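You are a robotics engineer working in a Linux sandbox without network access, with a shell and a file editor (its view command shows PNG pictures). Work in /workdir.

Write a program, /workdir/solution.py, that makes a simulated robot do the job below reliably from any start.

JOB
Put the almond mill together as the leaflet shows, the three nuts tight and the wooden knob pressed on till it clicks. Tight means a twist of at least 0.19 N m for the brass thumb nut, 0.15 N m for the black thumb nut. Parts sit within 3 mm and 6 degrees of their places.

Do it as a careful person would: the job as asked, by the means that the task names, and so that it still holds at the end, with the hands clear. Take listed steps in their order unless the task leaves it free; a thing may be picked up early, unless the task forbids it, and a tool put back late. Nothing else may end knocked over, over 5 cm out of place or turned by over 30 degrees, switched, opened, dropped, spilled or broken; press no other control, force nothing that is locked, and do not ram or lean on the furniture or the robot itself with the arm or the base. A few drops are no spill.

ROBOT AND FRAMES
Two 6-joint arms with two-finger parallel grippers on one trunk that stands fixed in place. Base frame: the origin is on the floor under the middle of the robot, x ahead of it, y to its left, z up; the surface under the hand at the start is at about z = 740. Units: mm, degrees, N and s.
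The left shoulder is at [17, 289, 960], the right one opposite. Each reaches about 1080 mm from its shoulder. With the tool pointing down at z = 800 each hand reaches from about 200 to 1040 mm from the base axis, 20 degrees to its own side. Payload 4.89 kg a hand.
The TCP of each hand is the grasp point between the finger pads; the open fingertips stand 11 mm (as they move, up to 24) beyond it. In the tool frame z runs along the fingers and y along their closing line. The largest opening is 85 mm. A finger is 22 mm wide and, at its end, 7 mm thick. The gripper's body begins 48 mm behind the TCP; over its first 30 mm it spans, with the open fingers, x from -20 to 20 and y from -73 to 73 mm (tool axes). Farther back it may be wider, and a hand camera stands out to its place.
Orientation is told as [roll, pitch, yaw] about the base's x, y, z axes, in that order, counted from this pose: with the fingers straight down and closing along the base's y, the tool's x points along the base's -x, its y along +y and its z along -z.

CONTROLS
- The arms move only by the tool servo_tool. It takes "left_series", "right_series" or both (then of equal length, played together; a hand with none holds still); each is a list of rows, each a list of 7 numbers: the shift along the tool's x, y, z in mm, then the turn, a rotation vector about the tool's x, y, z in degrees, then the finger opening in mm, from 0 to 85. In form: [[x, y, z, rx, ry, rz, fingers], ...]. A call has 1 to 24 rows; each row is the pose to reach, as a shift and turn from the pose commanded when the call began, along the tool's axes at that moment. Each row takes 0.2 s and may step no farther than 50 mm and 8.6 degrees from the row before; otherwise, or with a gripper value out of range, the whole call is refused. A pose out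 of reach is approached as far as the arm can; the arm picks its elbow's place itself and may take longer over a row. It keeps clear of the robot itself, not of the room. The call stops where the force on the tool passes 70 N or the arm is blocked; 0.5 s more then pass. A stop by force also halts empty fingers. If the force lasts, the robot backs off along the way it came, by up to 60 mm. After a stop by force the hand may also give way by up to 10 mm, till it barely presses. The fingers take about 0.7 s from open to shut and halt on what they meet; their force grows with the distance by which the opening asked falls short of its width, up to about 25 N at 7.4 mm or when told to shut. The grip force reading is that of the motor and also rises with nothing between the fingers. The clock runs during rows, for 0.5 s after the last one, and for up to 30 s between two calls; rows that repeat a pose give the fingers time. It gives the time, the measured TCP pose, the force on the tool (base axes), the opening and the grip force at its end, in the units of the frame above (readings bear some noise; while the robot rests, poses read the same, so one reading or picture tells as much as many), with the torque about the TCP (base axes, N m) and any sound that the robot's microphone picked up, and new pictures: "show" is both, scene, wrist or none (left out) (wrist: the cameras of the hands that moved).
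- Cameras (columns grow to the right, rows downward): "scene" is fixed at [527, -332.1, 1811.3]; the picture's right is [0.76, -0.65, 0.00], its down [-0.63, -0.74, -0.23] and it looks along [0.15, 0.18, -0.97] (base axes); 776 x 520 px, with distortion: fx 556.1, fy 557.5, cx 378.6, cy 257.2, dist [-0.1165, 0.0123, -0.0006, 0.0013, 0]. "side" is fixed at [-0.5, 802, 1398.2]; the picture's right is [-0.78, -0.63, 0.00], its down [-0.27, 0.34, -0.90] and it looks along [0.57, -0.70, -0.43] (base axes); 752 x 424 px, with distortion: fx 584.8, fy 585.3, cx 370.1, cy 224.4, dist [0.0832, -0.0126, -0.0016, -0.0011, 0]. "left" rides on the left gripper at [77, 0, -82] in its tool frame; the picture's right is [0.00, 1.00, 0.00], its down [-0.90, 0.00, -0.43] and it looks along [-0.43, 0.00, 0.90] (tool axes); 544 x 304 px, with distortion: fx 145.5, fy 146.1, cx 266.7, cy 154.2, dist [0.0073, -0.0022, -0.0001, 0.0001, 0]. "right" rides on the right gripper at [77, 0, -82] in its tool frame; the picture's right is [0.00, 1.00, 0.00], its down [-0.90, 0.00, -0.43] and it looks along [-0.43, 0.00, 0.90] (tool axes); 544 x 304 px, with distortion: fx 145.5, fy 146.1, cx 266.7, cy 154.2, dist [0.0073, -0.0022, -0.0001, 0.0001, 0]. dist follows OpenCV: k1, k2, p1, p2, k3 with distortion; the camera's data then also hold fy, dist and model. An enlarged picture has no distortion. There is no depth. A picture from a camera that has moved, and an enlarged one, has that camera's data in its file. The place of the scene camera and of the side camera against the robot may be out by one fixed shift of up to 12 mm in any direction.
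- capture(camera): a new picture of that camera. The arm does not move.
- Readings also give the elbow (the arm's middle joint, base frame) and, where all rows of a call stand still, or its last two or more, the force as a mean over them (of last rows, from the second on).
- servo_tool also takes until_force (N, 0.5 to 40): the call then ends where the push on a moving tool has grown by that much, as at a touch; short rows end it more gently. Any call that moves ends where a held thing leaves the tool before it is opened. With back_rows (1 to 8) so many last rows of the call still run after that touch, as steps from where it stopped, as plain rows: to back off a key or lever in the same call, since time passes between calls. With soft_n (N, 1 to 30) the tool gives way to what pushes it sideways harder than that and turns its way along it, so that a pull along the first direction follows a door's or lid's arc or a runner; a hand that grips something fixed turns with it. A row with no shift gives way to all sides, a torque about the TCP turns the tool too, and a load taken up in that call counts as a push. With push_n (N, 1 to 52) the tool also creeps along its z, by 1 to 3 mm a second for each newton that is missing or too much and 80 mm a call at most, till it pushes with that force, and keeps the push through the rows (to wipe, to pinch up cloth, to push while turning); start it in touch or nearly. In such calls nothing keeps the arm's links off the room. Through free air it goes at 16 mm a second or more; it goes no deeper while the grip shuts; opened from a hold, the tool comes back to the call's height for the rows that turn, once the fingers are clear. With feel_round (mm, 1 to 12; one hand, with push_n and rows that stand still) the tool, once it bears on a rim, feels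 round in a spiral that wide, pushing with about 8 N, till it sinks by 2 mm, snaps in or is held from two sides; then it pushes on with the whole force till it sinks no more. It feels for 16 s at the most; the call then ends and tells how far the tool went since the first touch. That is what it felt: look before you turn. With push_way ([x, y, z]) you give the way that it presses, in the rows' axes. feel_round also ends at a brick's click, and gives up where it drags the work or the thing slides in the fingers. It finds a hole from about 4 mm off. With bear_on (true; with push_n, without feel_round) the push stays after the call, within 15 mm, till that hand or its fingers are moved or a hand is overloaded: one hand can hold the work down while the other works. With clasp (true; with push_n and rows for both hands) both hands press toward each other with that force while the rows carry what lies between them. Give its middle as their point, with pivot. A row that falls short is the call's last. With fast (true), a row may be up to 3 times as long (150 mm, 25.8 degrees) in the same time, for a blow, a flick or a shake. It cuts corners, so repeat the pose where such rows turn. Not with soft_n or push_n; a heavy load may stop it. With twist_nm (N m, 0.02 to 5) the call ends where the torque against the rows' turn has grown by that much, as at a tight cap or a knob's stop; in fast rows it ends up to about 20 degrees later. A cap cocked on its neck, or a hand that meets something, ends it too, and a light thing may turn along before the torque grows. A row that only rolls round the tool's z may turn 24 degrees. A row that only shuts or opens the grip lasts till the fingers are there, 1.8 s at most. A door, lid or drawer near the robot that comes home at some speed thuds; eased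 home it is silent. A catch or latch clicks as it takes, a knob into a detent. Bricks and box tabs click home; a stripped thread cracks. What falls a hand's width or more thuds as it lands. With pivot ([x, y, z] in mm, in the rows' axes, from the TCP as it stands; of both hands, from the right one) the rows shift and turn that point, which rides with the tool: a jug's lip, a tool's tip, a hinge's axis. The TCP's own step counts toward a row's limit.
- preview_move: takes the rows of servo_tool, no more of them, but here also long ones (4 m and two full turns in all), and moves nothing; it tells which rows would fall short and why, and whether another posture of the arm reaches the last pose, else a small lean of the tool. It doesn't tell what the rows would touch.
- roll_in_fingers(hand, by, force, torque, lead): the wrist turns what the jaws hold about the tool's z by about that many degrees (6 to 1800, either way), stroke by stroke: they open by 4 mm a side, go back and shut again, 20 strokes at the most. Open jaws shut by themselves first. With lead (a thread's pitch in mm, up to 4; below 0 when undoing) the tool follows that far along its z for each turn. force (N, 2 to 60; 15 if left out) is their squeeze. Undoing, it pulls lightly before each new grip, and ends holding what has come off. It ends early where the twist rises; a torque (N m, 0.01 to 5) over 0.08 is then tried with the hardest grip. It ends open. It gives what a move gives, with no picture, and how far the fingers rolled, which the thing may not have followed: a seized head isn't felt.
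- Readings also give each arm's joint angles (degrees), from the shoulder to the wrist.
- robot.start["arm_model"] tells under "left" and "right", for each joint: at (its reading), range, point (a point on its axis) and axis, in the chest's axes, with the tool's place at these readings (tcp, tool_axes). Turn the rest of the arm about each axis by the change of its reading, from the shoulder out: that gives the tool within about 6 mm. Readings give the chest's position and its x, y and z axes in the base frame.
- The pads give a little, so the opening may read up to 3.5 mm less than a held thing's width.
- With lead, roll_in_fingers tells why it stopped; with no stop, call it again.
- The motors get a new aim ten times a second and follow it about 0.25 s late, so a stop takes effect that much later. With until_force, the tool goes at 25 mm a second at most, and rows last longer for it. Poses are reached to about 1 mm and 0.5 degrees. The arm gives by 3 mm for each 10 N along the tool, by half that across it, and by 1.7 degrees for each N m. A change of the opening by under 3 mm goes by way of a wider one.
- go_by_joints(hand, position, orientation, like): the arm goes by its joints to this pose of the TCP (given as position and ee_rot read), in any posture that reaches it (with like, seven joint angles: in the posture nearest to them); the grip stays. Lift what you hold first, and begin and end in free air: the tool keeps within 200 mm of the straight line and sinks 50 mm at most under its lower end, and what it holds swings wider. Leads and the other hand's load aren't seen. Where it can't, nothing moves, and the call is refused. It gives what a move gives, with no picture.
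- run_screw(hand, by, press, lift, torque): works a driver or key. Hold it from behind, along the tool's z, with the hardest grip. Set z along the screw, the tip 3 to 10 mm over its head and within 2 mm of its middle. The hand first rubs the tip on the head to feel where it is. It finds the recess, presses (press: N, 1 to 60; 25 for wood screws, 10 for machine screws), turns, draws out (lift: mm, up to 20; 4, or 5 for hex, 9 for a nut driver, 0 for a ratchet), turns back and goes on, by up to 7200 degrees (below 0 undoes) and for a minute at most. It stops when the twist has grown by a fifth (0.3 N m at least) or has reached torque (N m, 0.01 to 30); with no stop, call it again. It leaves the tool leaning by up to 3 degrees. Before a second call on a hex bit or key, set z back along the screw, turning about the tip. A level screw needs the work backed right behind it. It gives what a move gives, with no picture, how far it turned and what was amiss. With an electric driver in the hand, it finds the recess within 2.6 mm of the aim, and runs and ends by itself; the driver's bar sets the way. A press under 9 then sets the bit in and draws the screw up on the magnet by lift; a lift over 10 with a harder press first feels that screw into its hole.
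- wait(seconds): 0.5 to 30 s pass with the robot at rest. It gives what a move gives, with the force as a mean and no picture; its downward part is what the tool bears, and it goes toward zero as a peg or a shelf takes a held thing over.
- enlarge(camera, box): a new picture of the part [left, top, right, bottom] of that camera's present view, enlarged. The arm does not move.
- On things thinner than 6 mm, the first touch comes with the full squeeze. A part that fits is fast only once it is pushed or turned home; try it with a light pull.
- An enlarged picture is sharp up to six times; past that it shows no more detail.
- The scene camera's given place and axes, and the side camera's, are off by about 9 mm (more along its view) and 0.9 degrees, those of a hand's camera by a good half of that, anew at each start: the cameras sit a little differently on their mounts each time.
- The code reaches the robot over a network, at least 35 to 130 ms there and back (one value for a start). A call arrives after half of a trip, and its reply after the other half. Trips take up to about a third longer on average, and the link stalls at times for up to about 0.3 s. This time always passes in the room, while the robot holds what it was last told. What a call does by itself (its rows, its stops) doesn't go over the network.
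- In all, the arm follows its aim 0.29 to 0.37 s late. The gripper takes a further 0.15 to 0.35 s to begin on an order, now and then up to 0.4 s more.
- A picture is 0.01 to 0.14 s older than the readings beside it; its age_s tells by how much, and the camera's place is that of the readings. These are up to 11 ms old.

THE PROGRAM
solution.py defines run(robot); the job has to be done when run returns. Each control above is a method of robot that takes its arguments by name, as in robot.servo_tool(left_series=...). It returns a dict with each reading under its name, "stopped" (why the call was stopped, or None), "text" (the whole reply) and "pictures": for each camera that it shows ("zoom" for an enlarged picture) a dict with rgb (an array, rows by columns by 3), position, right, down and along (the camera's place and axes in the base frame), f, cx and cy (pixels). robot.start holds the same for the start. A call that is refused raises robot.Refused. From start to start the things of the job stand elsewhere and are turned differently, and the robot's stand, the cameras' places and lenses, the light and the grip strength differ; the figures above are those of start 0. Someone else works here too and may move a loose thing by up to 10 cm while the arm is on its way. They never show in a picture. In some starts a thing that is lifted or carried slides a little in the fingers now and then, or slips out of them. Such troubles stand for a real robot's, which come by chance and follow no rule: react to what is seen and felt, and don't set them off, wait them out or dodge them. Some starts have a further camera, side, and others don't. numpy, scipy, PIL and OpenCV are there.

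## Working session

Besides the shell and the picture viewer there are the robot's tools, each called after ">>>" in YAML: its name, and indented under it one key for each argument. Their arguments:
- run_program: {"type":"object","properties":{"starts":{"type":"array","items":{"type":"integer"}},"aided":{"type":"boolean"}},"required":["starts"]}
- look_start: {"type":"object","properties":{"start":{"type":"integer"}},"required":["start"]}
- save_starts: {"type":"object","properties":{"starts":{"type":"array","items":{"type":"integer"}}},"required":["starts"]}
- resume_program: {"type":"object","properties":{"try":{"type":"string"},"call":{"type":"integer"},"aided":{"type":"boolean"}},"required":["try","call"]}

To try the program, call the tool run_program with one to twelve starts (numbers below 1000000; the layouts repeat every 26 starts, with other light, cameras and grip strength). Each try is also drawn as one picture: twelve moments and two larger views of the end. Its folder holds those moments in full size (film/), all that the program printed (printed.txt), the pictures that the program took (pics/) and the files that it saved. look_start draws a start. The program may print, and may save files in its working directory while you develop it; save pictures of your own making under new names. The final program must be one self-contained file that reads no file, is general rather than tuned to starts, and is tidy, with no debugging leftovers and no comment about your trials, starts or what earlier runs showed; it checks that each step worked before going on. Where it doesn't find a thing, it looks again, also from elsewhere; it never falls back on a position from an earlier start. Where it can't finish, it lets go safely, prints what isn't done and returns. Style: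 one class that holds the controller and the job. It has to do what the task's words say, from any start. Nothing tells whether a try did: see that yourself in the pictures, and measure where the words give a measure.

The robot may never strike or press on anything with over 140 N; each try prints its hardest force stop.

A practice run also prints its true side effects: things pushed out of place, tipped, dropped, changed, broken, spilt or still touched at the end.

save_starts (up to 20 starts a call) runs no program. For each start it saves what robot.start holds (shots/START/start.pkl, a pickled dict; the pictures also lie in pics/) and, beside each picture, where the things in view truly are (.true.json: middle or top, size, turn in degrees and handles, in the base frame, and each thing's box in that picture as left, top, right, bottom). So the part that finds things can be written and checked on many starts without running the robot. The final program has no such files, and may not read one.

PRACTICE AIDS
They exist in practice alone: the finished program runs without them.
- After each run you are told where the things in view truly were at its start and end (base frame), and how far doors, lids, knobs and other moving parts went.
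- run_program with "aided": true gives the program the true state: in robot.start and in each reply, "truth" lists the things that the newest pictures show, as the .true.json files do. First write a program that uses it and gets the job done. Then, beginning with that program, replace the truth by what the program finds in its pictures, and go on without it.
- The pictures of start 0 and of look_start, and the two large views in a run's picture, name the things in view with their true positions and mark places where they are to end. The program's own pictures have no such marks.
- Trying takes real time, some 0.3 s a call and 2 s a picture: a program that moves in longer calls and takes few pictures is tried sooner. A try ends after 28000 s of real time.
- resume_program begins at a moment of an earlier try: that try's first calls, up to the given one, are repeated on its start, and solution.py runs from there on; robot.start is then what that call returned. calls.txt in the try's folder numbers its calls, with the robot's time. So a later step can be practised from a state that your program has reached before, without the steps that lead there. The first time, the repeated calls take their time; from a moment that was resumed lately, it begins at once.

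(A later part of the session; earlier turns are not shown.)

```bash
cd /workdir/dev; cat src/f_find.py
```

```text
    # ------------------------------------------------------------ finding things

    def chart_bench(self, camera):
        """A map of the bench from the scene camera or a hand's, with the robot's arms struck out."""
        size, views = self.lens[camera].size, []
        eye = self.tool(camera) @ self.mount[camera] if camera in SIDES else None
        for corner in lattice(*(np.linspace(0, side * (1 - TILE), 3) for side in size)):
            reply = self.call("enlarge", camera=camera, box=[*corner.tolist(), *(corner + TILE * size).tolist()])
            views.append(make_view(reply["pictures"]["zoom"], eye))
        chart = make_map(views, self.table_height())
        mark_wood(chart)
        self.strike_arms(chart, 6)
        return chart

    def strike_arms(self, chart, rim):
        for hand in SIDES:
            strike_out(chart, gripper(round(self.width(hand))), self.tool(hand), rim)
            arm = self.posture(hand, [self.tool(hand)])
            for ball, radius in zip(arm.balls[0], arm.radii):
                if ball[2] + 2 * radius < chart.camera[2, 3]:
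                    strike_out(chart, Rec(solids=[cylinder(radius, -radius, radius)]), shift(*ball), rim)

    def missing(self):
        """The kinds of the kit whose place is not known."""
        kinds = list(KIT)
        for thing in self.things:
            kinds.pop([kind is thing.kind for kind in kinds].index(True))
        return kinds

    def on_bench(self, kind):
        return [t for t in self.things if t.kind is kind and t.seat is None]

    def mill(self):
        return [t for t in self.things if t.seat is not None]

    def corrected(self, form, at):
        """A pose by the scene camera, less that camera's error, which changes evenly over the bench."""
        if not self.scene_errors:
            return at
        places, errors = np.array(self.scene_errors).transpose(1, 0, 2)
        terms = np.c_[np.ones(len(places)), (places - apply(at, form.middle))[:, :2] / 125]
        fit = np.vstack([errors[0], np.zeros((2, 3))])
        for _ in range(6):
            weighed = terms.T / (1 + (length(errors - terms @ fit) / 3) ** 2)
            fit = np.linalg.solve(weighed @ terms + np.diag([0, 1, 1]), weighed @ errors)
        return shift(*-fit[0]) @ at

    def sight(self, thing):
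        """Takes the thing's pose as one that the scene camera gave."""
        thing.sighted, thing.pose = thing.pose, self.corrected(thing.kind.form, thing.pose)
        return thing

    def confirm(self, thing, at):
        """Takes a thing's pose from a close look, and learns from it how far off the scene camera is there."""
        if thing.sighted is not None:
            seen, true = (apply(p, thing.kind.form.middle) for p in (thing.sighted, at))
            self.scene_errors.append((seen, (seen - true) * [1, 1, 0]))
        thing.pose, thing.sighted, thing.rough = at, None, False
        for other in [*self.room, *self.strangers, *self.things]:
            if other.sighted is not None:
                other.pose = self.corrected(other.kind.form, other.sighted)

    def survey(self):
        """Finds the room, the mill and every loose part with the scene camera."""
        for hand in SIDES:
            self.park(hand)
        chart = self.chart_bench("scene")
        if not self.room:
            walls = [fixture([box(0, 500, -2000, 2000, 0, 1500)], wall_pose(chart, heading), 12) for heading in (0, -90)]
            self.room = [self.sight(thing) for thing in [make_thing(LEAFLET, find_leaflet(chart), 10), *walls]]
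            self.front_edge = wall_pose(chart, 180)
        for thing in [self.room[0], *self.foreign]:
            strike_out(chart, thing.kind.form, thing.sighted, 8)
        self.things = [t for t in self.mill() if t is self.body or t.stage < self.stage]
        carried = [(t.kind.form, t.seat) for t in self.things if t is not self.body] + self.placing
        found = find_parts(chart, self.missing() + [BODY] * bool(self.body), carried, self.misses)
        covers = [(form, s.pose @ seat) for s in found if s.kind is BODY for form, seat in carried]
        self.things += [self.sight(make_thing(s.kind, s.pose)) for s in found if s.kind is not BODY]
        sighted = next((s.pose for s in found if s.kind is BODY), None)
        for s in self.found_on_tops(chart, found, covers):
            self.things.append(self.sight(make_thing(s.kind, s.pose)))
        if sighted is None and self.body:
            for thing in self.mill():
                strike_out(chart, thing.kind.form, thing.pose, 45)
        self.strike_arms(chart, 45)
        self.strangers = self.foreign + [self.sight(fixture([solid], at, 3)) for solid, at in strangers(chart)]
        if len(found) == len(KIT) and not self.foreign:
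            self.foreign = [t for t in self.strangers if t.kind.form.hi[2] < 100]
        self.say("survey", [k.name for k in self.missing()], [(t.pose[:2, 3].round(), t.kind.form.hi.round()) for t in self.strangers if t.pose[1, 3] < 330])  # DEV
        self.locate_mill(sighted)

    def found_on_tops(self, chart, known, covers):
        """Sightings of missing parts that have come to lie on the body or on the block."""
        for (base, top), thing in product(TOPS, known):
            wanted = [kind for kind in self.missing() if not among(kind, (BODY, BLOCK))]
            if thing.kind is base and wanted:
                others = [(t.kind.form, t.pose) for t in known if t is not thing]
                yield from find_parts(top_of(chart, base, top, thing.pose, covers + others), wanted, misses=self.misses)

    def locate_mill(self, sighted):
        """Finds the body exactly, unless the scene camera shows it where it is known to be."""
        if self.body is None:
            self.body = self.search_for(BODY)[0] if sighted is None else make_thing(BODY, sighted)
            self.body.seat, self.body.margin = shift(), 0.7
            self.things = [self.body, *(t for t in self.things if t is not self.body)]
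        elif sighted is not None:
            off = untwist(inv(self.body.pose) @ self.corrected(BODY.form, sighted))
            if length(off[:2]) < 4 and abs(wrap(off[5], 180)) < 2.5 and len(self.calibrated) == len(SIDES):
                return
        if sighted is not None:
            self.move_body(self.corrected(BODY.form, sighted))
        self.find_body()
        for hand in SIDES:
            if hand not in self.calibrated:
                self.calibrate(hand)
                self.park(hand)
        if sighted is not None:
            self.body.sighted = sighted
            self.confirm(self.body, self.body.pose)

    def vantage(self, target, heights):
        """A hand, and a pose clear of everything, from which its camera looks down on the target from one of the heights."""
        def cost(choice):
            hand, tool = choice
            return (crowding(self.gaps(hand, [tool], FULL_OPENING) - 25) + length((tool - self.tool(hand))[:3, 3]) / 200
                    + length((tool @ CAMERA_MOUNT)[:2, 3] - target[:2]) / 50 + tool[2, 3] / 50)

        choices = [(hand, pointing((target[0] - back, target[1], self.table_height() + height), yaw))
                   for hand, back, height, yaw in product(SIDES, (0, 60, 120, 200, 300), heights, (0, 180))]
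        return cheapest(choices, cost, "no place to look from")

    def find_body(self):
        """Looks from well above at where the body stands, and which way round."""
        body, rough = self.body, self.body.pose
        hand, tool = self.vantage(rough[:3, 3], [320])
        self.park(self.other(hand))
        self.travel(hand, tool, FULL_OPENING)
        view = self.look_at(hand, body, 50)
        fits = []
        for at in (rough, rough @ spin(180)):
            self.move_body(at)
            fits.append(self.fit_on_level(view, body, 45, 4))
        fit = fits[int(fits[1].support > fits[0].support + 0.04)]
        self.move_body(fit.pose)
        if fit.support < 0.4:
            raise Trouble("the mill body is not where it was")
        if not self.scene_errors:
            body.sighted = rough
            self.confirm(body, fit.pose)
        if self.calibrated:
            self.travel(hand, raised(tool, -40))
            self.find_mill(hand)
        self.park(hand)

    def inspect(self, thing):
        """Goes to look at a loose part from straight above."""
        points = apply(thing.pose, thing.kind.form.skin)
        hand, tool = self.vantage(points.mean(0), points[:, 2].max() - self.table_height() + np.array([90, 140, 200]))
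        self.park(self.other(hand))
        self.travel(hand, tool, FULL_OPENING)
        self.find_loose(hand, thing)

    def look_over(self, point):
        """Brings an empty hand to where its camera sees this point of the mill closely, and returns the hand."""
        def cost(choice):
            hand, turn, tool = choice
            return (crowding(self.gaps(hand, [tool], 40) - 10) + abs(turn) / 90 + length(tool[:3, 3] - point) / 40
                    + length((tool - self.tool(hand))[:3, 3]) / 400)

        front = bearing(self.body.pose[:3, 1])
        choices = [(hand, turn, pointing(point, front + turn, tilt) @ shift(z=-distance)) for hand in SIDES
                   for turn in (0, 40, -40, 180) for tilt in (0, 20) for distance in (65, 100, 150)]
        hand, _, tool = cheapest(choices, cost, "no place to look at the mill from")
        self.park(self.other(hand))
        self.travel(hand, tool, 40)
        self.find_mill(hand)
        return hand

    def support_needed(self, view, kind, at):
        """The support that a part at this pose needs: well over that of the mill's edges which it would hide."""
        edges = self.mill_edges(view)
        behind = hidden(view, apply(self.body.pose, edges.points), [(kind.form, at, -1.0)])
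        edges = Rec(points=edges.points[behind], tangents=edges.tangents[behind])
        bare = refine(view, edges, partial(on_plane, self.body.pose), [0.4, 0.4, 0.1, 0.1])
        return max(bare.support + 0.25, 0.4 if bare.count > 25 else 0.55)

    def fit_on_way(self, view, thing, seat, reach, back):
        """The fit of a part on its seat or, where that is clearly better, up to reach mm before it."""
        def best(depths, play):
            shifts = np.vstack([level_shifts(1.4, 0.7) + d * way for d in span(play, 0.7)])
            poses = [shift(*depth * way) @ self.body.pose @ seat @ spin(turn) for depth, turn in product(depths, turns)]
            return max((match(view, self.edges(view, thing, at), [at], shifts, 0.7, in_space, [1, 1, 0.5, 3, 3, 4])
                        for at in poses), key=lambda fit: fit.support)

        way, turns = self.body.pose[:3, :3] @ back, range(0, 90, 15 if thing.kind.turns == 90 else 90)
        seated, short = best([0], 0), best(np.arange(5, reach + 5, 10), 5)
        return short if short.support > seated.support + 0.06 else seated

    def left_on_mill(self, kind, seat, reach, back=UP):
        """A part that was lost sight of and has come to rest on its seat or up to reach mm before it, or None."""
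        self.placing = [(kind.form, seat)]
        if not among(kind, self.missing()):
            return None
        thing = make_thing(kind, self.body.pose @ seat, 1.0)
        stretch = np.vstack([apply(shift(*d * back) @ seat, kind.form.skin) for d in (0, reach)])
        hand = self.look_over(apply(self.body.pose, (stretch.min(0) + stretch.max(0)) / 2))
        view = self.look(hand, apply(self.body.pose, stretch), 8, 1.3 * KNURL_BLUR)
        fit = self.fit_on_way(view, thing, seat, reach, back)
        self.say("  left on mill", kind.name, untwist(inv(thing.pose) @ fit.pose), round(fit.support, 2), fit.count, self.support_needed(view, kind, fit.pose))  # DEV
        if fit.support < self.support_needed(view, kind, fit.pose):
            return None
        thing.pose = fit.pose
        self.things.append(thing)
        return thing

    def search_for(self, kind):
        """Looks over the bench with the hands' cameras, from place after place, until a part of this kind shows."""
        for place in LOOKOUTS:
            hand, tool = self.vantage(np.array(place), [360])
            self.park(self.other(hand))
            self.travel(hand, tool, FULL_OPENING)
            chart = self.chart_bench(hand)
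            for thing in [self.room[0], *self.things]:
                strike_out(chart, thing.kind.form, thing.pose, 8)
            for thing in self.foreign:
                strike_out(chart, thing.kind.form, thing.pose, 15)
            for sighting in chain(find_parts(chart, self.missing()), self.found_on_tops(chart, list(self.things), [])):
                self.things.append(make_thing(sighting.kind, sighting.pose))
                middle = apply(sighting.pose, sighting.kind.form.middle)
                self.strangers = [t for t in self.strangers if gap(t.kind.form.solids[0], apply(inv(t.pose), middle)) > 10]
            if self.on_bench(kind):
                return self.on_bench(kind)
        self.foreign = []
        raise Trouble(f"no {kind.name} is in sight")
```

```bash
cd /workdir/dev; sed -n 1,360p src/g_job.py
```

```text
    # ------------------------------------------------------------ bringing parts

    def movable(self):
        return [t for t in self.things if t.seat is None and not among(t.kind, (BLOCK, SPINDLE))]

    def blockers(self, cost, keep):
        """As few loose parts as must go for cost(things to ignore) to be finite. None if that would not help."""
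        blockers = [t for t in self.movable() if t is not keep]
        if cost(blockers) == np.inf:
            return None
        for thing in sorted(blockers, key=lambda t: -t.kind.form.radius):
            rest = [t for t in blockers if t is not thing]
            blockers = rest if cost(rest) < np.inf else blockers
        return blockers

    def stuck(self, thing):
        """Whether not even a makeshift grip can get at the thing."""
        thing.cramped = thing.cramped or self.picking(thing) == np.inf
        return self.picking(thing) == np.inf

    def free_up(self, thing):
        """Sets aside the parts that keep the fingers from the thing or, if there are none, the thing itself."""
        blockers = self.blockers(partial(self.picking, thing), thing)
        if blockers is None or any(map(self.stuck, blockers)):
            thing.cramped = True
            blockers = self.blockers(partial(self.picking, thing), thing)
        for other in blockers or ():
            self.set_aside(other)
        if thing.cramped or not blockers:
            self.set_aside(thing)

    def fetch(self, thing, goals, place_cost, hands=SIDES):
        """Takes the thing in a grip that suits one of the goals, making room or setting it down elsewhere if need be."""
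        for _ in range(8):
            plan = self.plan(thing, goals, place_cost, hands)
            if plan is None and thing.rough:
                self.inspect(thing)
            elif plan is None:
                self.free_up(thing)
            elif self.take(thing, plan):
                return plan
        raise Trouble(f"no way to take the {thing.kind.name}")

    def room_at(self, points, ignore):
        """How far each point is from the nearest thing."""
        return np.min([gap(solid, apply(inv(thing.pose), points)) for thing in [*self.room, *self.strangers, *self.things]
                       if not among(thing, ignore) for solid in thing.kind.form.solids], axis=0)

    def from_edge(self, points):
        return -apply(inv(self.front_edge), points)[..., 0]

    def free_spots(self, thing):
        """A few places on the bench with room all round, best in the reach of both hands, the best first."""
        spots = lattice(np.arange(380, 860, 25), np.arange(-450, 260, 25), [self.table_height() + 4])
        reserved = [gap(BODY_AND_LANE, apply(inv(at), spots)) for at in [self.body.pose, *self.track]]
        room = np.min([self.room_at(spots, [thing]), self.from_edge(spots) - 30, *reserved], axis=0) - thing.kind.form.radius
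        cost = length(spots - thing.pose[:3, 3]) / 8 + length(spots[:, :2] - [560, -40]) / 8 - np.minimum(room, 80)
        for hand in SIDES:
            cost += 60 * (self.posture(hand, [shift(*spot + 70 * UP) @ DOWN for spot in spots]).reach < 3)
        cost += 100 * (length(spots - thing.pose[:3, 3]) < 40)
        chosen = []
        for k in np.argsort(cost):
            if room[k] > 15 and len(chosen) < 4 and all(length(spots[k] - spot) > 90 for spot in chosen):
                chosen.append(spots[k] - [0, 0, 4])
        return chosen

    @staticmethod
    def resting(kind, rest, spot):
        """The poses in which a part can lie on the spot in this way."""
        return [lying(kind, rest, spot, yaw) @ spin(a) for yaw in range(0, 360, 30)
                for a in range(0, 360, 15 if kind.grip_x is None and not stands(rest) else 360)]

    def set_aside(self, thing):
        """Moves a part to a free spot, as near to upright as one grip can bring it."""
        if self.stuck(thing) and thing.rough:
            self.inspect(thing)
        for rest, spot in product(thing.kind.rests, self.free_spots(thing)):
            for _ in range(3):
                plan = self.plan(thing, self.resting(thing.kind, rest, spot), self.lowering_cost(thing, 50))
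                if plan is None:
                    break
                if self.take(thing, plan):
                    return self.put_down(plan.hand, plan.goal)
        raise Trouble(f"no way to move the {thing.kind.name}")

    def put_back(self, hand):
        """Sets what the hand holds down on a free spot."""
        thing = self.load[hand]
        cost = self.lowering_cost(thing, 50)
        for rest, spot in product(thing.kind.rests, self.free_spots(thing)):
            least, goal = min(((cost(hand, at, inv(thing.held)) + length(untwist(inv(thing.pose) @ at)[3:]) / 60, at)
                               for at in self.resting(thing.kind, rest, spot)), key=lambda pair: pair[0])
            if least < np.inf:
                return self.put_down(hand, goal)
        raise Trouble(f"no place to set the {thing.kind.name} down")

    def holding(self, hand, at):
        """The tool pose that holds the load at this pose."""
        return at @ inv(self.load[hand].held)

    def put_down(self, hand, goal):
        self.travel(hand, self.holding(hand, raised(goal, 45)))
        self.check_hold(hand)
        self.line(hand, self.holding(hand, raised(goal, 8)))
        self.touch(hand, self.holding(hand, raised(goal, -2)), 4, 3)
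        thing = self.load[hand]
        self.let_go(hand, 50)
        thing.pose, thing.cramped = goal, False

    def loose(self, kind):
        """The loose part of this kind that is easiest to bring to the body."""
        found = self.on_bench(kind) or self.search_for(kind)
        return min(found, key=lambda t: (len(found) > 1 and self.picking(t) == np.inf,
                                         length((t.pose - self.body.pose)[:3, 3]) - 1000 * t.pose[2, 2]))

    def built(self, kind):
        return next(t for t in self.things if t.kind is kind and t.seat is not None)

    def hold_over(self, hand, seat, lift):
        """Carries the load to lift mm over its seat and takes fresh bearings there."""
        self.travel(hand, self.holding(hand, raised(self.body.pose @ seat, lift)))
        self.find_mill(hand)
        self.check_hold(hand)
        self.tare(hand)

    def bring(self, kind, seat, lift, upright=False):
        """Fetches a part and holds it over its seat. Returns the hand and the seat, turned as it suits."""
        thing = self.loose(kind)
        goals = [self.body.pose @ seat @ spin(a) for a in range(0, 360, kind.turns or 15)]
        plan = self.fetch(thing, goals, self.lowering_cost(thing, lift, upright))
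        seat = inv(self.body.pose) @ plan.goal
        self.hold_over(plan.hand, seat, lift)
        return plan.hand, seat

    # ------------------------------------------------------------ feeling parts into place

    def tare(self, hand):
        self.call("wait", seconds=0.5)
        self.free_force[hand] = self.force(hand)

    def aim(self, hand, goal, point=(0, 0, 0), back=UP):
        """Brings a point of the tool to its place, as exactly as the joints resolve across the way back."""
        self.line(hand, shift(*3 * back) @ goal)
        for k in range(4):
            miss = apply(goal, point) - apply(self.tool(hand), point)
            if k and length(np.cross(miss, back)) < 0.3:
                break
            self.line(hand, shift(*miss + 2 * (k % 2) * back) @ self.tool(hand))

    def probe(self, hand, step):
        """Moves the tool by so little that it cannot press hard, and returns the push that it then meets."""
        goal = shift(*step) @ self.tool(hand)
        self.play(hand, self.between(hand, [self.tool(hand), goal], 3) + [goal] * 2)
        return (self.free_force[hand] - self.force(hand)) @ unit(step)

    def to_go(self, hand, at, back=UP):
        """How far the load still is from this pose, along the way back."""
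        return (self.load[hand].pose - at)[:3, 3] @ back

    def advance(self, hand, at, short, back=UP):
        """Moves the load straight on until it is short mm from this pose."""
        for _ in range(4):
            way = self.to_go(hand, at, back) - short
            if way < 2 or not self.touch(hand, shift(*-way * back) @ self.tool(hand), 6):
                return
            if (self.force(hand) - self.free_force[hand]) @ back > 5:
                break
        raise Trouble(f"the {self.load[hand].kind.name} met something")

    def feel_past(self, hand, at, catch, turns=(), back=UP):
        """Eases the load past a rim that lies catch mm before its place, and returns that place as it was felt."""
        thing = self.load[hand]
        across = unit(np.cross(back, [0.6, 0.8, 0] if back[2] else UP))
        ring = [np.cos(a) * across + np.sin(a) * np.cross(back, across) for a in np.radians([0, 180, 60, 240, 120, 300])]
        tries = [np.zeros(6), *([0, 0, 0, 0, 0, a] for a in turns), *([*r * d, 0, 0, 0] for r in (0.9, 1.8) for d in ring)]
        self.advance(hand, at, catch + 6, back)
        steers = 3
        while tries:
            change = tries.pop(0)
            tried = nudged(at, change)
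            self.aim(hand, self.holding(hand, shift(*(catch + 2.5) * back) @ tried), thing.held[:3, 3], back)
            step = self.to_go(hand, at, back) - catch + 1.6
            for _ in range(4):
                if self.probe(hand, -step * back) > 4.2:
                    break
                if self.to_go(hand, at, back) < catch - 2.8:
                    return tried
                step = 2.0
            sideways = np.cross(back, np.cross(self.force(hand) - self.free_force[hand], back))
            self.say("  caught", thing.kind.name, self.n, catch, np.array(change, float), round(self.to_go(hand, at, back), 1), self.force(hand) - self.free_force[hand], self.true_off(thing, at))  # DEV
            if steers and length(sideways) > 1.5:
                steers -= 1
                tries.insert(0, np.add(change, [*unit(sideways), 0, 0, 0]))
            self.line(hand, shift(*7 * back) @ self.tool(hand))
            self.check_hold(hand)
        raise Trouble(f"the {thing.kind.name} does not go on")

    def press_home(self, hand, at, back=UP, push=2.0):
        """Takes the load the last of the way and makes sure that it bears on its seat with this push."""
        self.advance(hand, at, 3, back)
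        step = self.to_go(hand, at, back) + 1.0
        for _ in range(2 + round(push / 2)):
            if self.probe(hand, -step * back) > push:
                break
            step = 1.4
        if not -2 - push / 2 < self.to_go(hand, at, back) < 2:
            raise Trouble(f"the {self.load[hand].kind.name} does not reach its seat")

    def settle(self, thing, seat):
        """Counts the thing as part of the mill, at this pose on the body."""
        thing.seat, thing.pose, thing.margin = seat, self.body.pose @ seat, 1.0
        thing.stage = thing.stage or self.stage

    def check_seated(self, hand, thing):
        """Looks whether the part is in its place, and notes how the spindle's squares are turned."""
        def fit_turned(angle):
            at = self.fit_on_level(view, thing, 3, 6 * (kind.turns == 90), thing.pose @ spin(angle)).pose
            sigma = [1, 1, 1, 1, 1, 2 * bool(kind.turns)]
            return refine(view, self.edges(view, thing, at), partial(in_space, at), sigma, (6, 4, 2.5, 2))

        kind = thing.kind
        view = self.look_at(hand, thing, 8, 1.5 * KNURL_BLUR)
        fit = max(map(fit_turned, range(0, 90, 10 if kind is SPINDLE else 90)), key=lambda fit: fit.support)
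        off = untwist(inv(thing.pose) @ fit.pose)
        self.say("  seen", kind.name, off, round(fit.support, 2), fit.count, self.true_off(thing, thing.pose))  # DEV
        if fit.support < 0.3 or abs(off[2]) > 2.5:
            raise Trouble(f"the {kind.name} is not in its place")
        if kind is SPINDLE:
            self.settle(thing, thing.seat @ spin(off[5]))

    def lower_onto(self, kind, seat, entry, catches, turns=()):
        """Lowers a part onto its seat. It is clear entry mm above that, and could catch at the heights given."""
        hand, seat = self.bring(kind, seat, entry + 25)
        thing, at = self.load[hand], self.body.pose @ seat
        self.line(hand, self.holding(hand, raised(at, entry + 6)))
        for catch in catches:
            at = self.feel_past(hand, at, catch, turns if catch == catches[-1] else ())
        self.press_home(hand, at)
        self.let_go(hand, entry + 35)
        self.settle(thing, seat @ spin(untwist(inv(self.body.pose @ seat) @ at)[5]))
        return hand, thing

    def stack(self, kind, seat, entry, catches, turns=()):
        thing = self.left_on_mill(kind, seat, entry)
        off = thing and untwist(inv(self.body.pose @ seat) @ thing.pose)
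        if thing and abs(off[2]) < 2:
            self.settle(thing, seat @ spin(off[5]))
        else:
            self.check_seated(*self.lower_onto(kind, seat, entry, catches, turns))

    # ------------------------------------------------------------ the drawer

    def drawer_cost(self, drawer, ignore=()):
        """A place_cost for bringing the drawer down before its slot and sliding it half in."""
        def cost(hand, goal, grip):
            stroke = [goal @ shift(x, 0, z) @ grip for x, z in ((-91, 60), (-91, 30), (-91, 2), (-65, 2), (-36, 2))]
            if self.posture(hand, stroke).room.min() < 0:
                return np.inf
            load = Rec(kind=DRAWER, held=inv(grip))
            return (crowding(self.gaps(hand, stroke, release_opening(DRAWER.width), ignore=[drawer, *ignore]))
                    + crowding(self.gaps(hand, stroke, DRAWER.width, load, ignore=[drawer, self.body, *ignore]))
                    + 1.5 * (grip[0, 0] < 0))
        return cost

    def slide_mill(self, suits):
        """Slides the body away from what stands before its slot, to where suits(things to ignore) is finite."""
        def way_cost(way):
            swept = np.vstack([footprint + k * way for k in np.linspace(0.2, 1, 5)])
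            if self.room_at(swept, [body, *self.movable()]).min() < 5 or self.from_edge(swept).min() < 40:
                return np.inf
            self.move_body(shift(*way - 15 * unit(way)) @ start)
            least = suits(self.movable())
            self.move_body(start)
            return least + length(way) / 30

        def grip_cost(choice):
            hand, tool = choice
            stroke = [shift(*k * way + h * UP) @ tool for k in (0, 0.5, 1) for h in (0, 60, 130)]
            return (crowding(self.gaps(hand, stroke, FULL_OPENING, ignore=[body]))
                    + self.pick_cost(hand, body, inv(start) @ tool))

        body, start = self.body, self.body.pose
        footprint = apply(start, lattice(span(85, 17), span(60, 15), [3]))
        ways = [(start @ spin(a))[:3, 1] * d for a in (0, 30, -30) for d in range(40, 220, 20)]
        way = cheapest(ways, way_cost, "no place for the mill with room before its slot")
        self.track = [shift(*k * way) @ start for k in (0.5, 1)]
        for thing in self.movable():
            points = apply(thing.pose, thing.kind.form.skin)
            if min(cdist(footprint + k * way, points).min() for k in (0.5, 1)) < 22:
                self.set_aside(thing)
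        self.track = []
        socket = apply(start, [0, 0, BODY.floor + finger_tip(BODY.width)])
        tools = [pointing(socket, bearing(way) + a) for a in (90, -90, 65, -65, 115, -115)]
        hand, tool = cheapest(product(SIDES, tools), grip_cost, "no way to take hold of the mill body")
        self.park(self.other(hand))
        self.travel(hand, raised(tool, 130), self.open_for(body, inv(start) @ tool))
        self.find_mill(hand)
        self.close_on(hand, body, body.pose @ inv(start) @ tool, 130 * UP, BODY.width)
        self.touch(hand, shift(*way) @ self.tool(hand), 35)
        self.exits[hand] = [self.tool(hand)[:3, 3] + 130 * UP]
        self.let_go(hand, 130)
        self.move_body(pose([*body.pose[:2, 3], start[2, 3]], bearing(start[:3, 0])))
        self.find_body()

    def make_room_for(self, drawer):
        def cost(ignore):
            home, sliding = self.body.pose @ DRAWER_SEAT, self.drawer_cost(drawer, ignore)
            return min(sliding(hand, home, grip.at) for hand in SIDES for grip in grips)

        grips = self.grips(make_thing(DRAWER, self.body.pose @ DRAWER_SEAT))[:6]
        if self.blockers(cost, drawer) is None:
            self.slide_mill(cost)
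        for thing in self.blockers(cost, drawer) or ():
            self.set_aside(thing)

    def slide_drawer_in(self):
        drawer = self.loose(DRAWER)
        self.make_room_for(drawer)
        hand = self.fetch(drawer, [self.body.pose @ DRAWER_SEAT], self.drawer_cost(drawer)).hand
        self.hold_over(hand, DRAWER_SEAT @ shift(-91), 60)
        at = self.body.pose @ DRAWER_SEAT @ shift(z=3.1)
        back = -at[:3, 0]
        self.line(hand, self.holding(hand, at @ shift(-91, 0, 45)))
        self.advance(hand, at @ shift(-91), 0)
        self.exits[hand].insert(0, self.tool(hand)[:3, 3])
        at = self.feel_past(hand, at, 83.3, back=back)
        self.advance(hand, at, 36, back)
        self.probe(hand, -2 * UP)
        self.let_go(hand, 55)
        self.exits[hand] = []
        self.settle(drawer, DRAWER_SEAT @ shift(-36))

    def find_drawer(self, hand):
        """Looks at how far the drawer stands out of its slot."""
        drawer = self.built(DRAWER)
        self.find_mill(hand)
        view, at = self.look_at(hand, drawer, 8), drawer.pose
        fit = match(view, self.edges(view, drawer, at), [at], span(8, 0.5)[:, None] * at[:3, 0], 0.5,
                    in_space, [2, 0.7, 0.5, 0.3, 1, 1])
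        if fit.support < 0.4:
            raise Trouble("the flour drawer is not in its slot")
        self.settle(drawer, inv(self.body.pose) @ fit.pose)
        self.say("  drawer", untwist(inv(DRAWER_SEAT) @ drawer.seat), fit.support)  # DEV
        return -(inv(DRAWER_SEAT) @ drawer.seat)[0, 3]

    def shut_drawer(self):
        """Takes the drawer by its knob and eases it home."""
        def cost(choice):
            hand, grip = choice
            stroke = [drawer.pose @ shift(z=45) @ grip, drawer.pose @ grip, self.body.pose @ DRAWER_SEAT @ grip]
            return (crowding(self.gaps(hand, stroke, 30, ignore=[drawer])) + 3 * (1 + grip[2, 2])
                    + length((stroke[0] - self.tool(hand))[:3, 3]) / 300 + 0.5 * (grip[0, 0] > 0))

        drawer = self.built(DRAWER)
        grips = [pointing((-22, 0, 20.8), around, sign * tilt) @ shift(z=8 - finger_tip(DRAWER_KNOB))
                 for tilt in (0, 15, 30, 45) for around, sign in ((0, 1), (180, -1))]
        hand, grip = cheapest(product(SIDES, grips), cost, "no way to reach the drawer's knob")
        self.park(self.other(hand))
        self.travel(hand, raised(drawer.pose @ grip, 45), 30)
        self.find_drawer(hand)
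```

```bash
cd /workdir/dev; sed -n 360,700p src/g_job.py
```

```text
        self.find_drawer(hand)
        self.close_on(hand, drawer, drawer.pose @ grip, 45 * UP, DRAWER_KNOB)
        self.tare(hand)
        home = self.body.pose @ DRAWER_SEAT
        self.press_home(hand, home, -home[:3, 0], 7.5)
        self.let_go(hand, 45)
        self.settle(drawer, DRAWER_SEAT)
        if self.find_drawer(hand) > 1.8:
            raise Trouble("the flour drawer is not shut")

    def fit_drawer(self):
        drawer = self.left_on_mill(DRAWER, DRAWER_SEAT, 45, np.array([0.0, -1.0, 0.0]))
        if drawer:
            self.settle(drawer, inv(self.body.pose) @ drawer.pose)
        else:
            self.slide_drawer_in()
        self.shut_drawer()

    # ------------------------------------------------------------ the nuts

    def start_nut(self, hand, seat, entry, thread):
        """Slips the nut over its stud as far as the thread, and centres the open fingers round it."""
        nut, at = self.load[hand], self.body.pose @ seat
        self.line(hand, self.holding(hand, raised(at, entry + 6)))
        self.press_home(hand, raised(self.feel_past(hand, at, entry), thread))
        self.let_go(hand, 3)
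        self.settle(nut, seat)
        self.aim(hand, self.nut_grip(nut, bearing(-self.tool(hand)[:3, 0]), thread))
        return nut

    def reach_round(self, hand, nut, height=0.0):
        """Brings the open fingers round a nut that is height mm up its stud."""
        grip = self.nut_grip(nut, self.posture(hand, [self.nut_grip(nut, 0)]).heading[0], height)
        self.travel(hand, raised(grip, 45), nut.kind.width + 10)
        if self.touch(hand, grip, 6):
            raise Trouble(f"the fingers do not get round the {nut.kind.name}")

    @staticmethod
    def nut_grip(nut, yaw, height=0.0):
        return pointing(apply(nut.pose, [0, 0, height + nut.kind.floor + finger_tip(nut.kind.width)]), yaw)

    def tighten(self, hand, nut, torque):
        """Runs the nut down in long strokes of the wrist, then pulls it up to well over the torque."""
        width = nut.kind.width
        for _ in range(12):
            self.wind_back(hand)
            self.set_fingers(hand, width - 6)
            if abs(self.width(hand) - width) > 3:
                raise Trouble(f"the {nut.kind.name} is not between the fingers")
            feed = np.clip((self.tool(hand) - self.nut_grip(nut, 0))[2, 3], 0, PITCH * STROKE / 360)
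            tight = self.roll(hand, STROKE, feed, twist_nm=0.08)["stopped"] and self.pull_up(hand, torque)
            self.set_fingers(hand, width + 8)
            if tight:
                return
        raise Trouble(f"the {nut.kind.name} does not get tight")

    def wind_back(self, hand):
        self.roll(hand, self.posture(hand, [self.tool(hand)]).roll[0] - STROKE / 2)

    def pull_up(self, hand, torque):
        """Twists a seated nut harder, and tells whether it has taken more than the torque."""
        reply = self.call("roll_in_fingers", hand=hand, by=200, torque=torque + 0.08, lead=PITCH)
        self.opening[hand] = self.width(hand)
        if "torque asked" in (reply["stopped"] or ""):
            return True
        # A weak grip slips on the knurl short of that margin: a slow stroke shows what the nut does bear.
        self.wind_back(hand)
        self.set_fingers(hand, 0)
        return bool(self.roll(hand, 70, step=3, twist_nm=torque + 0.025)["stopped"])

    def nut_on_stud(self, kind, seat):
        """A nut that is on its stud already, with how far up; else None and 0."""
        nut = self.left_on_mill(kind, seat, 10)
        height = nut and (inv(self.body.pose @ seat) @ nut.pose)[2, 3]
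        if not nut or height > 8.5:
            return None, 0.0
        self.settle(nut, seat)
        return nut, max(height, 0.0)

    def fit_brass_nut(self, post):
        seat = shift(post, 0, 152)
        nut, height = self.nut_on_stud(BRASS_NUT, seat)
        if nut:
            turning = self.lowering_cost(nut, 40)
            hand = cheapest(SIDES, lambda h: turning(h, self.nut_grip(nut, 0), shift()) - SIDES[h] * nut.pose[1, 3] / 1000,
                            "no hand reaches the brass thumb nut")
            self.park(self.other(hand))
            self.reach_round(hand, nut, height)
        else:
            hand, seat = self.bring(BRASS_NUT, seat, 36, upright=True)
            nut = self.start_nut(hand, seat, 11, 6)
        self.tighten(hand, nut, BRASS_TORQUE)
        self.line(hand, raised(self.tool(hand), 45))
        self.find_mill(hand)
        self.check_seated(hand, nut)

    # ------------------------------------------------------------ crank, black nut and knob

    def plan_steadying(self, at, hands=SIDES):
        """The best way to hold the far end of the crank at this pose while the other hand turns the black nut."""
        def cost(choice):
            hand, grip = choice
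            turner, hub = self.other(hand), apply(at, [0, 0, 38])
            stroke = [at @ grip @ shift(z=-d) for d in (0, 25, 50)]
            own = crowding(self.gaps(hand, stroke, 36, ignore=[t for t in self.things if t.kind is CRANK]))
            if own == np.inf:
                return own
            heading = self.posture(turner, [pointing(hub, 0)]).heading[0]
            sweep = [pointing(hub + h * UP, heading + a) for a in span(160, 20) for h in (0, 30)]
            mill = [t for t in self.things if t.seat is not None]
            return own + crowding(self.gaps(turner, sweep, 38, ignore=mill, beside=stroke[0])) + 3 * (1 + grip[2, 2])

        grips = [pointing((74, 0, 3.7), around, sign * tilt) @ shift(z=12 - finger_tip(CRANK.width))
                 for tilt in (55, 65, 75) for around, sign in ((0, -1), (180, 1))]
        return min((Rec(cost=cost(c), hand=c[0], grip=c[1]) for c in product(hands, grips)), key=lambda p: p.cost)

    def fit_crank(self):
        square_end = self.built(SPINDLE).seat @ shift(z=123.5)
        seats = sorted((square_end @ spin(a) for a in range(0, 360, 90)),
                       key=lambda s: abs(wrap(bearing(s[:3, 0]) - CRANK_BEARING)))
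        self.placing = [(CRANK.form, seat) for seat in seats]
        if among(CRANK, self.missing()):
            hand, crank = self.look_over(apply(self.body.pose @ square_end, [0, 0, 40])), make_thing(CRANK, shift())
            self.settle(crank, seats[0])
            self.things.append(crank)
            try:
                self.find_crank(hand, 190)
                return
            except Trouble:
                self.things.pop()
        seat = next((s for s in seats if self.plan_steadying(self.body.pose @ s).cost < np.inf), None)
        if seat is None:
            raise Trouble("no hand could steady the crank")
        hand, _ = self.lower_onto(CRANK, seat, 20, [19, 6.8], turns=(10, -10, 20, -20, 30, -30))
        self.find_crank(hand, 20)

    def set_crank(self, angle):
        self.settle(self.built(CRANK), pose((0, 0, self.built(CRANK).seat[2, 3]), angle))
        for knob in (t for t in self.mill() if t.kind is KNOB):
            self.settle(knob, self.built(CRANK).seat @ KNOB_ON_CRANK)

    def find_crank(self, hand, turn):
        """Looks at how the crank is turned, and returns its pose as it droops and leans with the spindle."""
        def drooping(x):
            return crank.pose @ spin(x[0]) @ pose((14, 0, 0), pitch=x[1]) @ shift(-14)

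        crank = self.built(CRANK)
        view = self.look(hand, np.vstack([apply(drooping((a, 0)), CRANK.form.skin) for a in span(turn, 30)]), 12)
        shifts = level_shifts(2.4, 0.8)
        droops = [0, 1.5] if any(t.kind is BLACK_NUT for t in self.mill()) else np.arange(0, 15, 2)
        at, _ = max((search(view, self.edges(view, crank, drooping((around, np.mean(droops)))),
                            [drooping(x) for x in lattice(around + span(10, 1), droops)], shifts, 0.8)
                     for around in span(turn - 10, 20)), key=lambda pair: pair[1])
        fit = match(view, self.edges(view, crank, at), [at @ pose(pitch=a, yaw=b) for a, b in lattice(span(2, 1), span(1, 1))],
                    lattice(span(1.8, 0.6), span(1.8, 0.6), span(0.6, 0.6)), 0.6, in_space, [1, 1, 0.5, 1, 2, 2])
        self.say("  crank", untwist(inv(crank.pose) @ fit.pose), round(fit.support, 2), fit.count, self.true_off(crank, fit.pose))  # DEV
        if fit.support < 0.45:
            self.stage = crank.stage
            raise Trouble("the crank is not on the spindle")
        self.set_crank(bearing((inv(self.body.pose) @ fit.pose)[:3, 0]))
        return fit.pose

    def steady_crank(self, helper, grip, drooping):
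        """Takes hold of the crank's far end and lifts it level."""
        crank, tool = self.built(CRANK), drooping @ grip
        self.travel(helper, tool @ shift(z=-50), 36)
        crank.pose = drooping
        self.close_on(helper, crank, tool, -50 * tool[:3, 2], CRANK.width)
        self.line(helper, self.holding(helper, self.body.pose @ crank.seat), 3)

    def fit_black_nut(self):
        """One hand holds the crank level, so that the spindle cannot turn, while the other screws the nut on."""
        seat = shift(z=180.4)
        nut, height = self.nut_on_stud(BLACK_NUT, seat)
        steady = self.plan_steadying(self.built(CRANK).pose)
        if steady.cost == np.inf:
            raise Trouble("no hand could steady the crank")
        hand, helper = self.other(steady.hand), steady.hand
        if nut:
            self.park(helper)
            self.travel(hand, self.nut_grip(nut, 0, 70), 40)
            self.steady_crank(helper, steady.grip, self.find_crank(hand, 20))
            self.reach_round(hand, nut, height)
        else:
            nut = self.loose(BLACK_NUT)
            goals = [self.body.pose @ seat @ spin(a) for a in range(0, 360, 15)]
            seat = inv(self.body.pose) @ self.fetch(nut, goals, self.lowering_cost(nut, 37, upright=True), [hand]).goal
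            self.hold_over(hand, seat, 70)
            self.steady_crank(helper, steady.grip, self.find_crank(hand, 20))
            self.hold_over(hand, seat, 37)
            self.start_nut(hand, seat, 12.2, 7.3)
        self.tighten(hand, nut, BLACK_TORQUE)
        self.line(hand, raised(self.tool(hand), 45))
        self.let_go(helper, 0)
        self.line(helper, self.tool(helper) @ shift(z=-50))
        self.park(helper)
        self.find_mill(hand)
        self.check_seated(hand, nut)

    def turn_crank(self):
        """Turns the crank, by the black nut, to where the leaflet shows it."""
        nut = self.built(BLACK_NUT)
        hand = self.look_over(nut.pose[:3, 3])
        for _ in range(4):
            self.find_crank(hand, 30)
            turn = wrap(CRANK_BEARING - bearing(self.built(CRANK).seat[:3, 0]))
            if abs(turn) < 3:
                return
            turn = np.clip(turn, -140, 140)
            self.reach_round(hand, nut)
            self.set_fingers(hand, nut.kind.width - 6)
            stuck = self.roll(hand, -turn, twist_nm=0.1)["stopped"]
            self.set_fingers(hand, nut.kind.width + 10)
            self.line(hand, raised(self.tool(hand), 70))
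            if stuck:
                break
            self.set_crank(bearing(self.built(CRANK).seat[:3, 0]) + turn)
        raise Trouble("the crank does not turn to its place")

    def fit_knob(self):
        seat = self.built(CRANK).seat @ KNOB_ON_CRANK
        knob, self.heard = self.left_on_mill(KNOB, seat, 17), ""
        if knob is None:
            hand, seat = self.bring(KNOB, seat, 42)
            knob, at = self.load[hand], self.body.pose @ seat
            at[:3, 3] = (self.find_crank(hand, 20) @ KNOB_ON_CRANK)[:3, 3]
            self.line(hand, self.holding(hand, raised(at, 23)))
            at = self.feel_past(hand, at, 16.6)
            self.advance(hand, at, 6)
            for _ in range(7):
                if self.heard or self.probe(hand, -2 * UP) > 13:
                    break
            self.let_go(hand, 60)
        self.settle(knob, self.built(CRANK).seat @ KNOB_ON_CRANK)
        if not self.heard:
            self.thumb_home(knob)
        hand = self.look_over(apply(knob.pose, KNOB.form.middle))
        self.find_crank(hand, 20)
        self.check_seated(hand, knob)

    def thumb_home(self, knob):
        """Presses on the knob's top with the shut fingers."""
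        hand = self.look_over(apply(knob.pose, KNOB.form.middle))
        top = apply(knob.pose, [0, 0, KNOB.form.hi[2] + finger_tip(0)])
        tool = pointing(top, self.posture(hand, [pointing(top, 0)]).heading[0])
        self.travel(hand, raised(tool, 30), 0)
        self.touch(hand, raised(tool, -12), 22, 2)
        self.line(hand, raised(tool, 30))

    # ------------------------------------------------------------ the whole job

    def steps(self):
        """The leaflet's steps in their order."""
        def cone():
            self.stack(CONE, self.built(SPINDLE).seat @ shift(z=19.2), 124, [104, 18],
                       turns=[sign * angle for angle in range(5, 45, 5) for sign in (1, -1)])

        return [
            ("finding the parts", lambda: None),
            ("the drawer", self.fit_drawer),
            ("the lower bush", lambda: self.stack(BUSH, shift(z=47.5), 8, [7.3])),
            ("the spindle", lambda: self.stack(SPINDLE, pose((0, 0, 49.5), CRANK_BEARING), 15, [14])),
            ("the cone", cone),
            ("the ring", lambda: self.stack(RING, shift(z=55.5), 137, [5])),
            ("the hopper", lambda: self.stack(HOPPER, shift(z=77.5), 115, [7.5])),
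            ("the bridge", lambda: self.stack(BRIDGE, shift(z=144), 49, [18])),
            ("the first brass nut", lambda: self.fit_brass_nut(POST)),
            ("the second brass nut", lambda: self.fit_brass_nut(-POST)),
            ("the upper bush", lambda: self.stack(BUSH, shift(z=144), 49, [28.3, 7.3])),
            ("the red collar", lambda: self.stack(COLLAR, shift(z=161), 32, [11.3])),
            ("the crank", self.fit_crank),
            ("the black nut", self.fit_black_nut),
            ("turning the crank", self.turn_crank),
            ("the knob", self.fit_knob),
            ("turning the crank back", self.turn_crank),
        ]

    def back_out(self, hand):
        """Takes a hand out of the work the way it came. It lets go of what is part of the mill or sticks there."""
        thing = self.load[hand]
        if thing and thing.seat is not None:
            self.let_go(hand, 0)
        elif not thing and self.width(hand) > self.opening[hand] + 1:
            self.set_fingers(hand, min(self.width(hand) + 8, FULL_OPENING))
        while self.exits[hand]:
            goal = shift(*self.exits[hand].pop(0) - self.tool(hand)[:3, 3]) @ self.tool(hand)
            if length((goal - self.tool(hand))[:3, 3]) > 3 and self.touch(hand, goal, 10, 20) and self.load[hand]:
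                self.let_go(hand, 60)
                self.exits[hand] = []

    def withdraw(self):
        """Backs both hands out of the work, sets down what they hold and parks them."""
        for hand in sorted(SIDES, key=lambda h: -self.tool(h)[2, 3]):
            self.back_out(hand)
        for hand in sorted(SIDES, key=lambda h: bool(self.load[h])):
            if self.load[hand]:
                self.put_back(hand)
            self.park(hand)

    def leave(self):
        """Ends with empty hands, clear of the work."""
        for _ in range(3):
            try:
                return self.withdraw()
            except (Trouble, self.robot.Refused) as trouble:
                print(f"While leaving: {trouble}")
                for hand in SIDES:
                    if self.load[hand]:
                        self.touch(hand, raised(self.tool(hand), self.table_height() - self.tool(hand)[2, 3]), 3)
                        self.let_go(hand, 60)

    def run(self):
        steps = self.steps()
        troubles, unsure = [0] * len(steps), self.body is None
        while self.stage < len(steps) and max(troubles) < ATTEMPTS:
            stage = self.stage
            try:
                if unsure:
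                    self.withdraw()
                    self.survey()
                unsure = False
                steps[stage][1]()
                self.say("done", steps[stage][0], self.n, round(self.readings["clock"]))  # DEV
                self.stage, self.placing = stage + 1, []
            except (Trouble, self.robot.Refused) as trouble:
                print(f"Trouble with {steps[stage][0]}: {trouble}")
                self.say("  at", self.n, self.where())  # DEV
                troubles[stage] += 1
                unsure = True
            if self.stop_here():  # DEV
                return  # DEV
        self.leave()
        undone = [name for name, _ in steps[self.stage:]]
        print("Not done: " + ", ".join(undone) if undone else "The mill is put together.")
```

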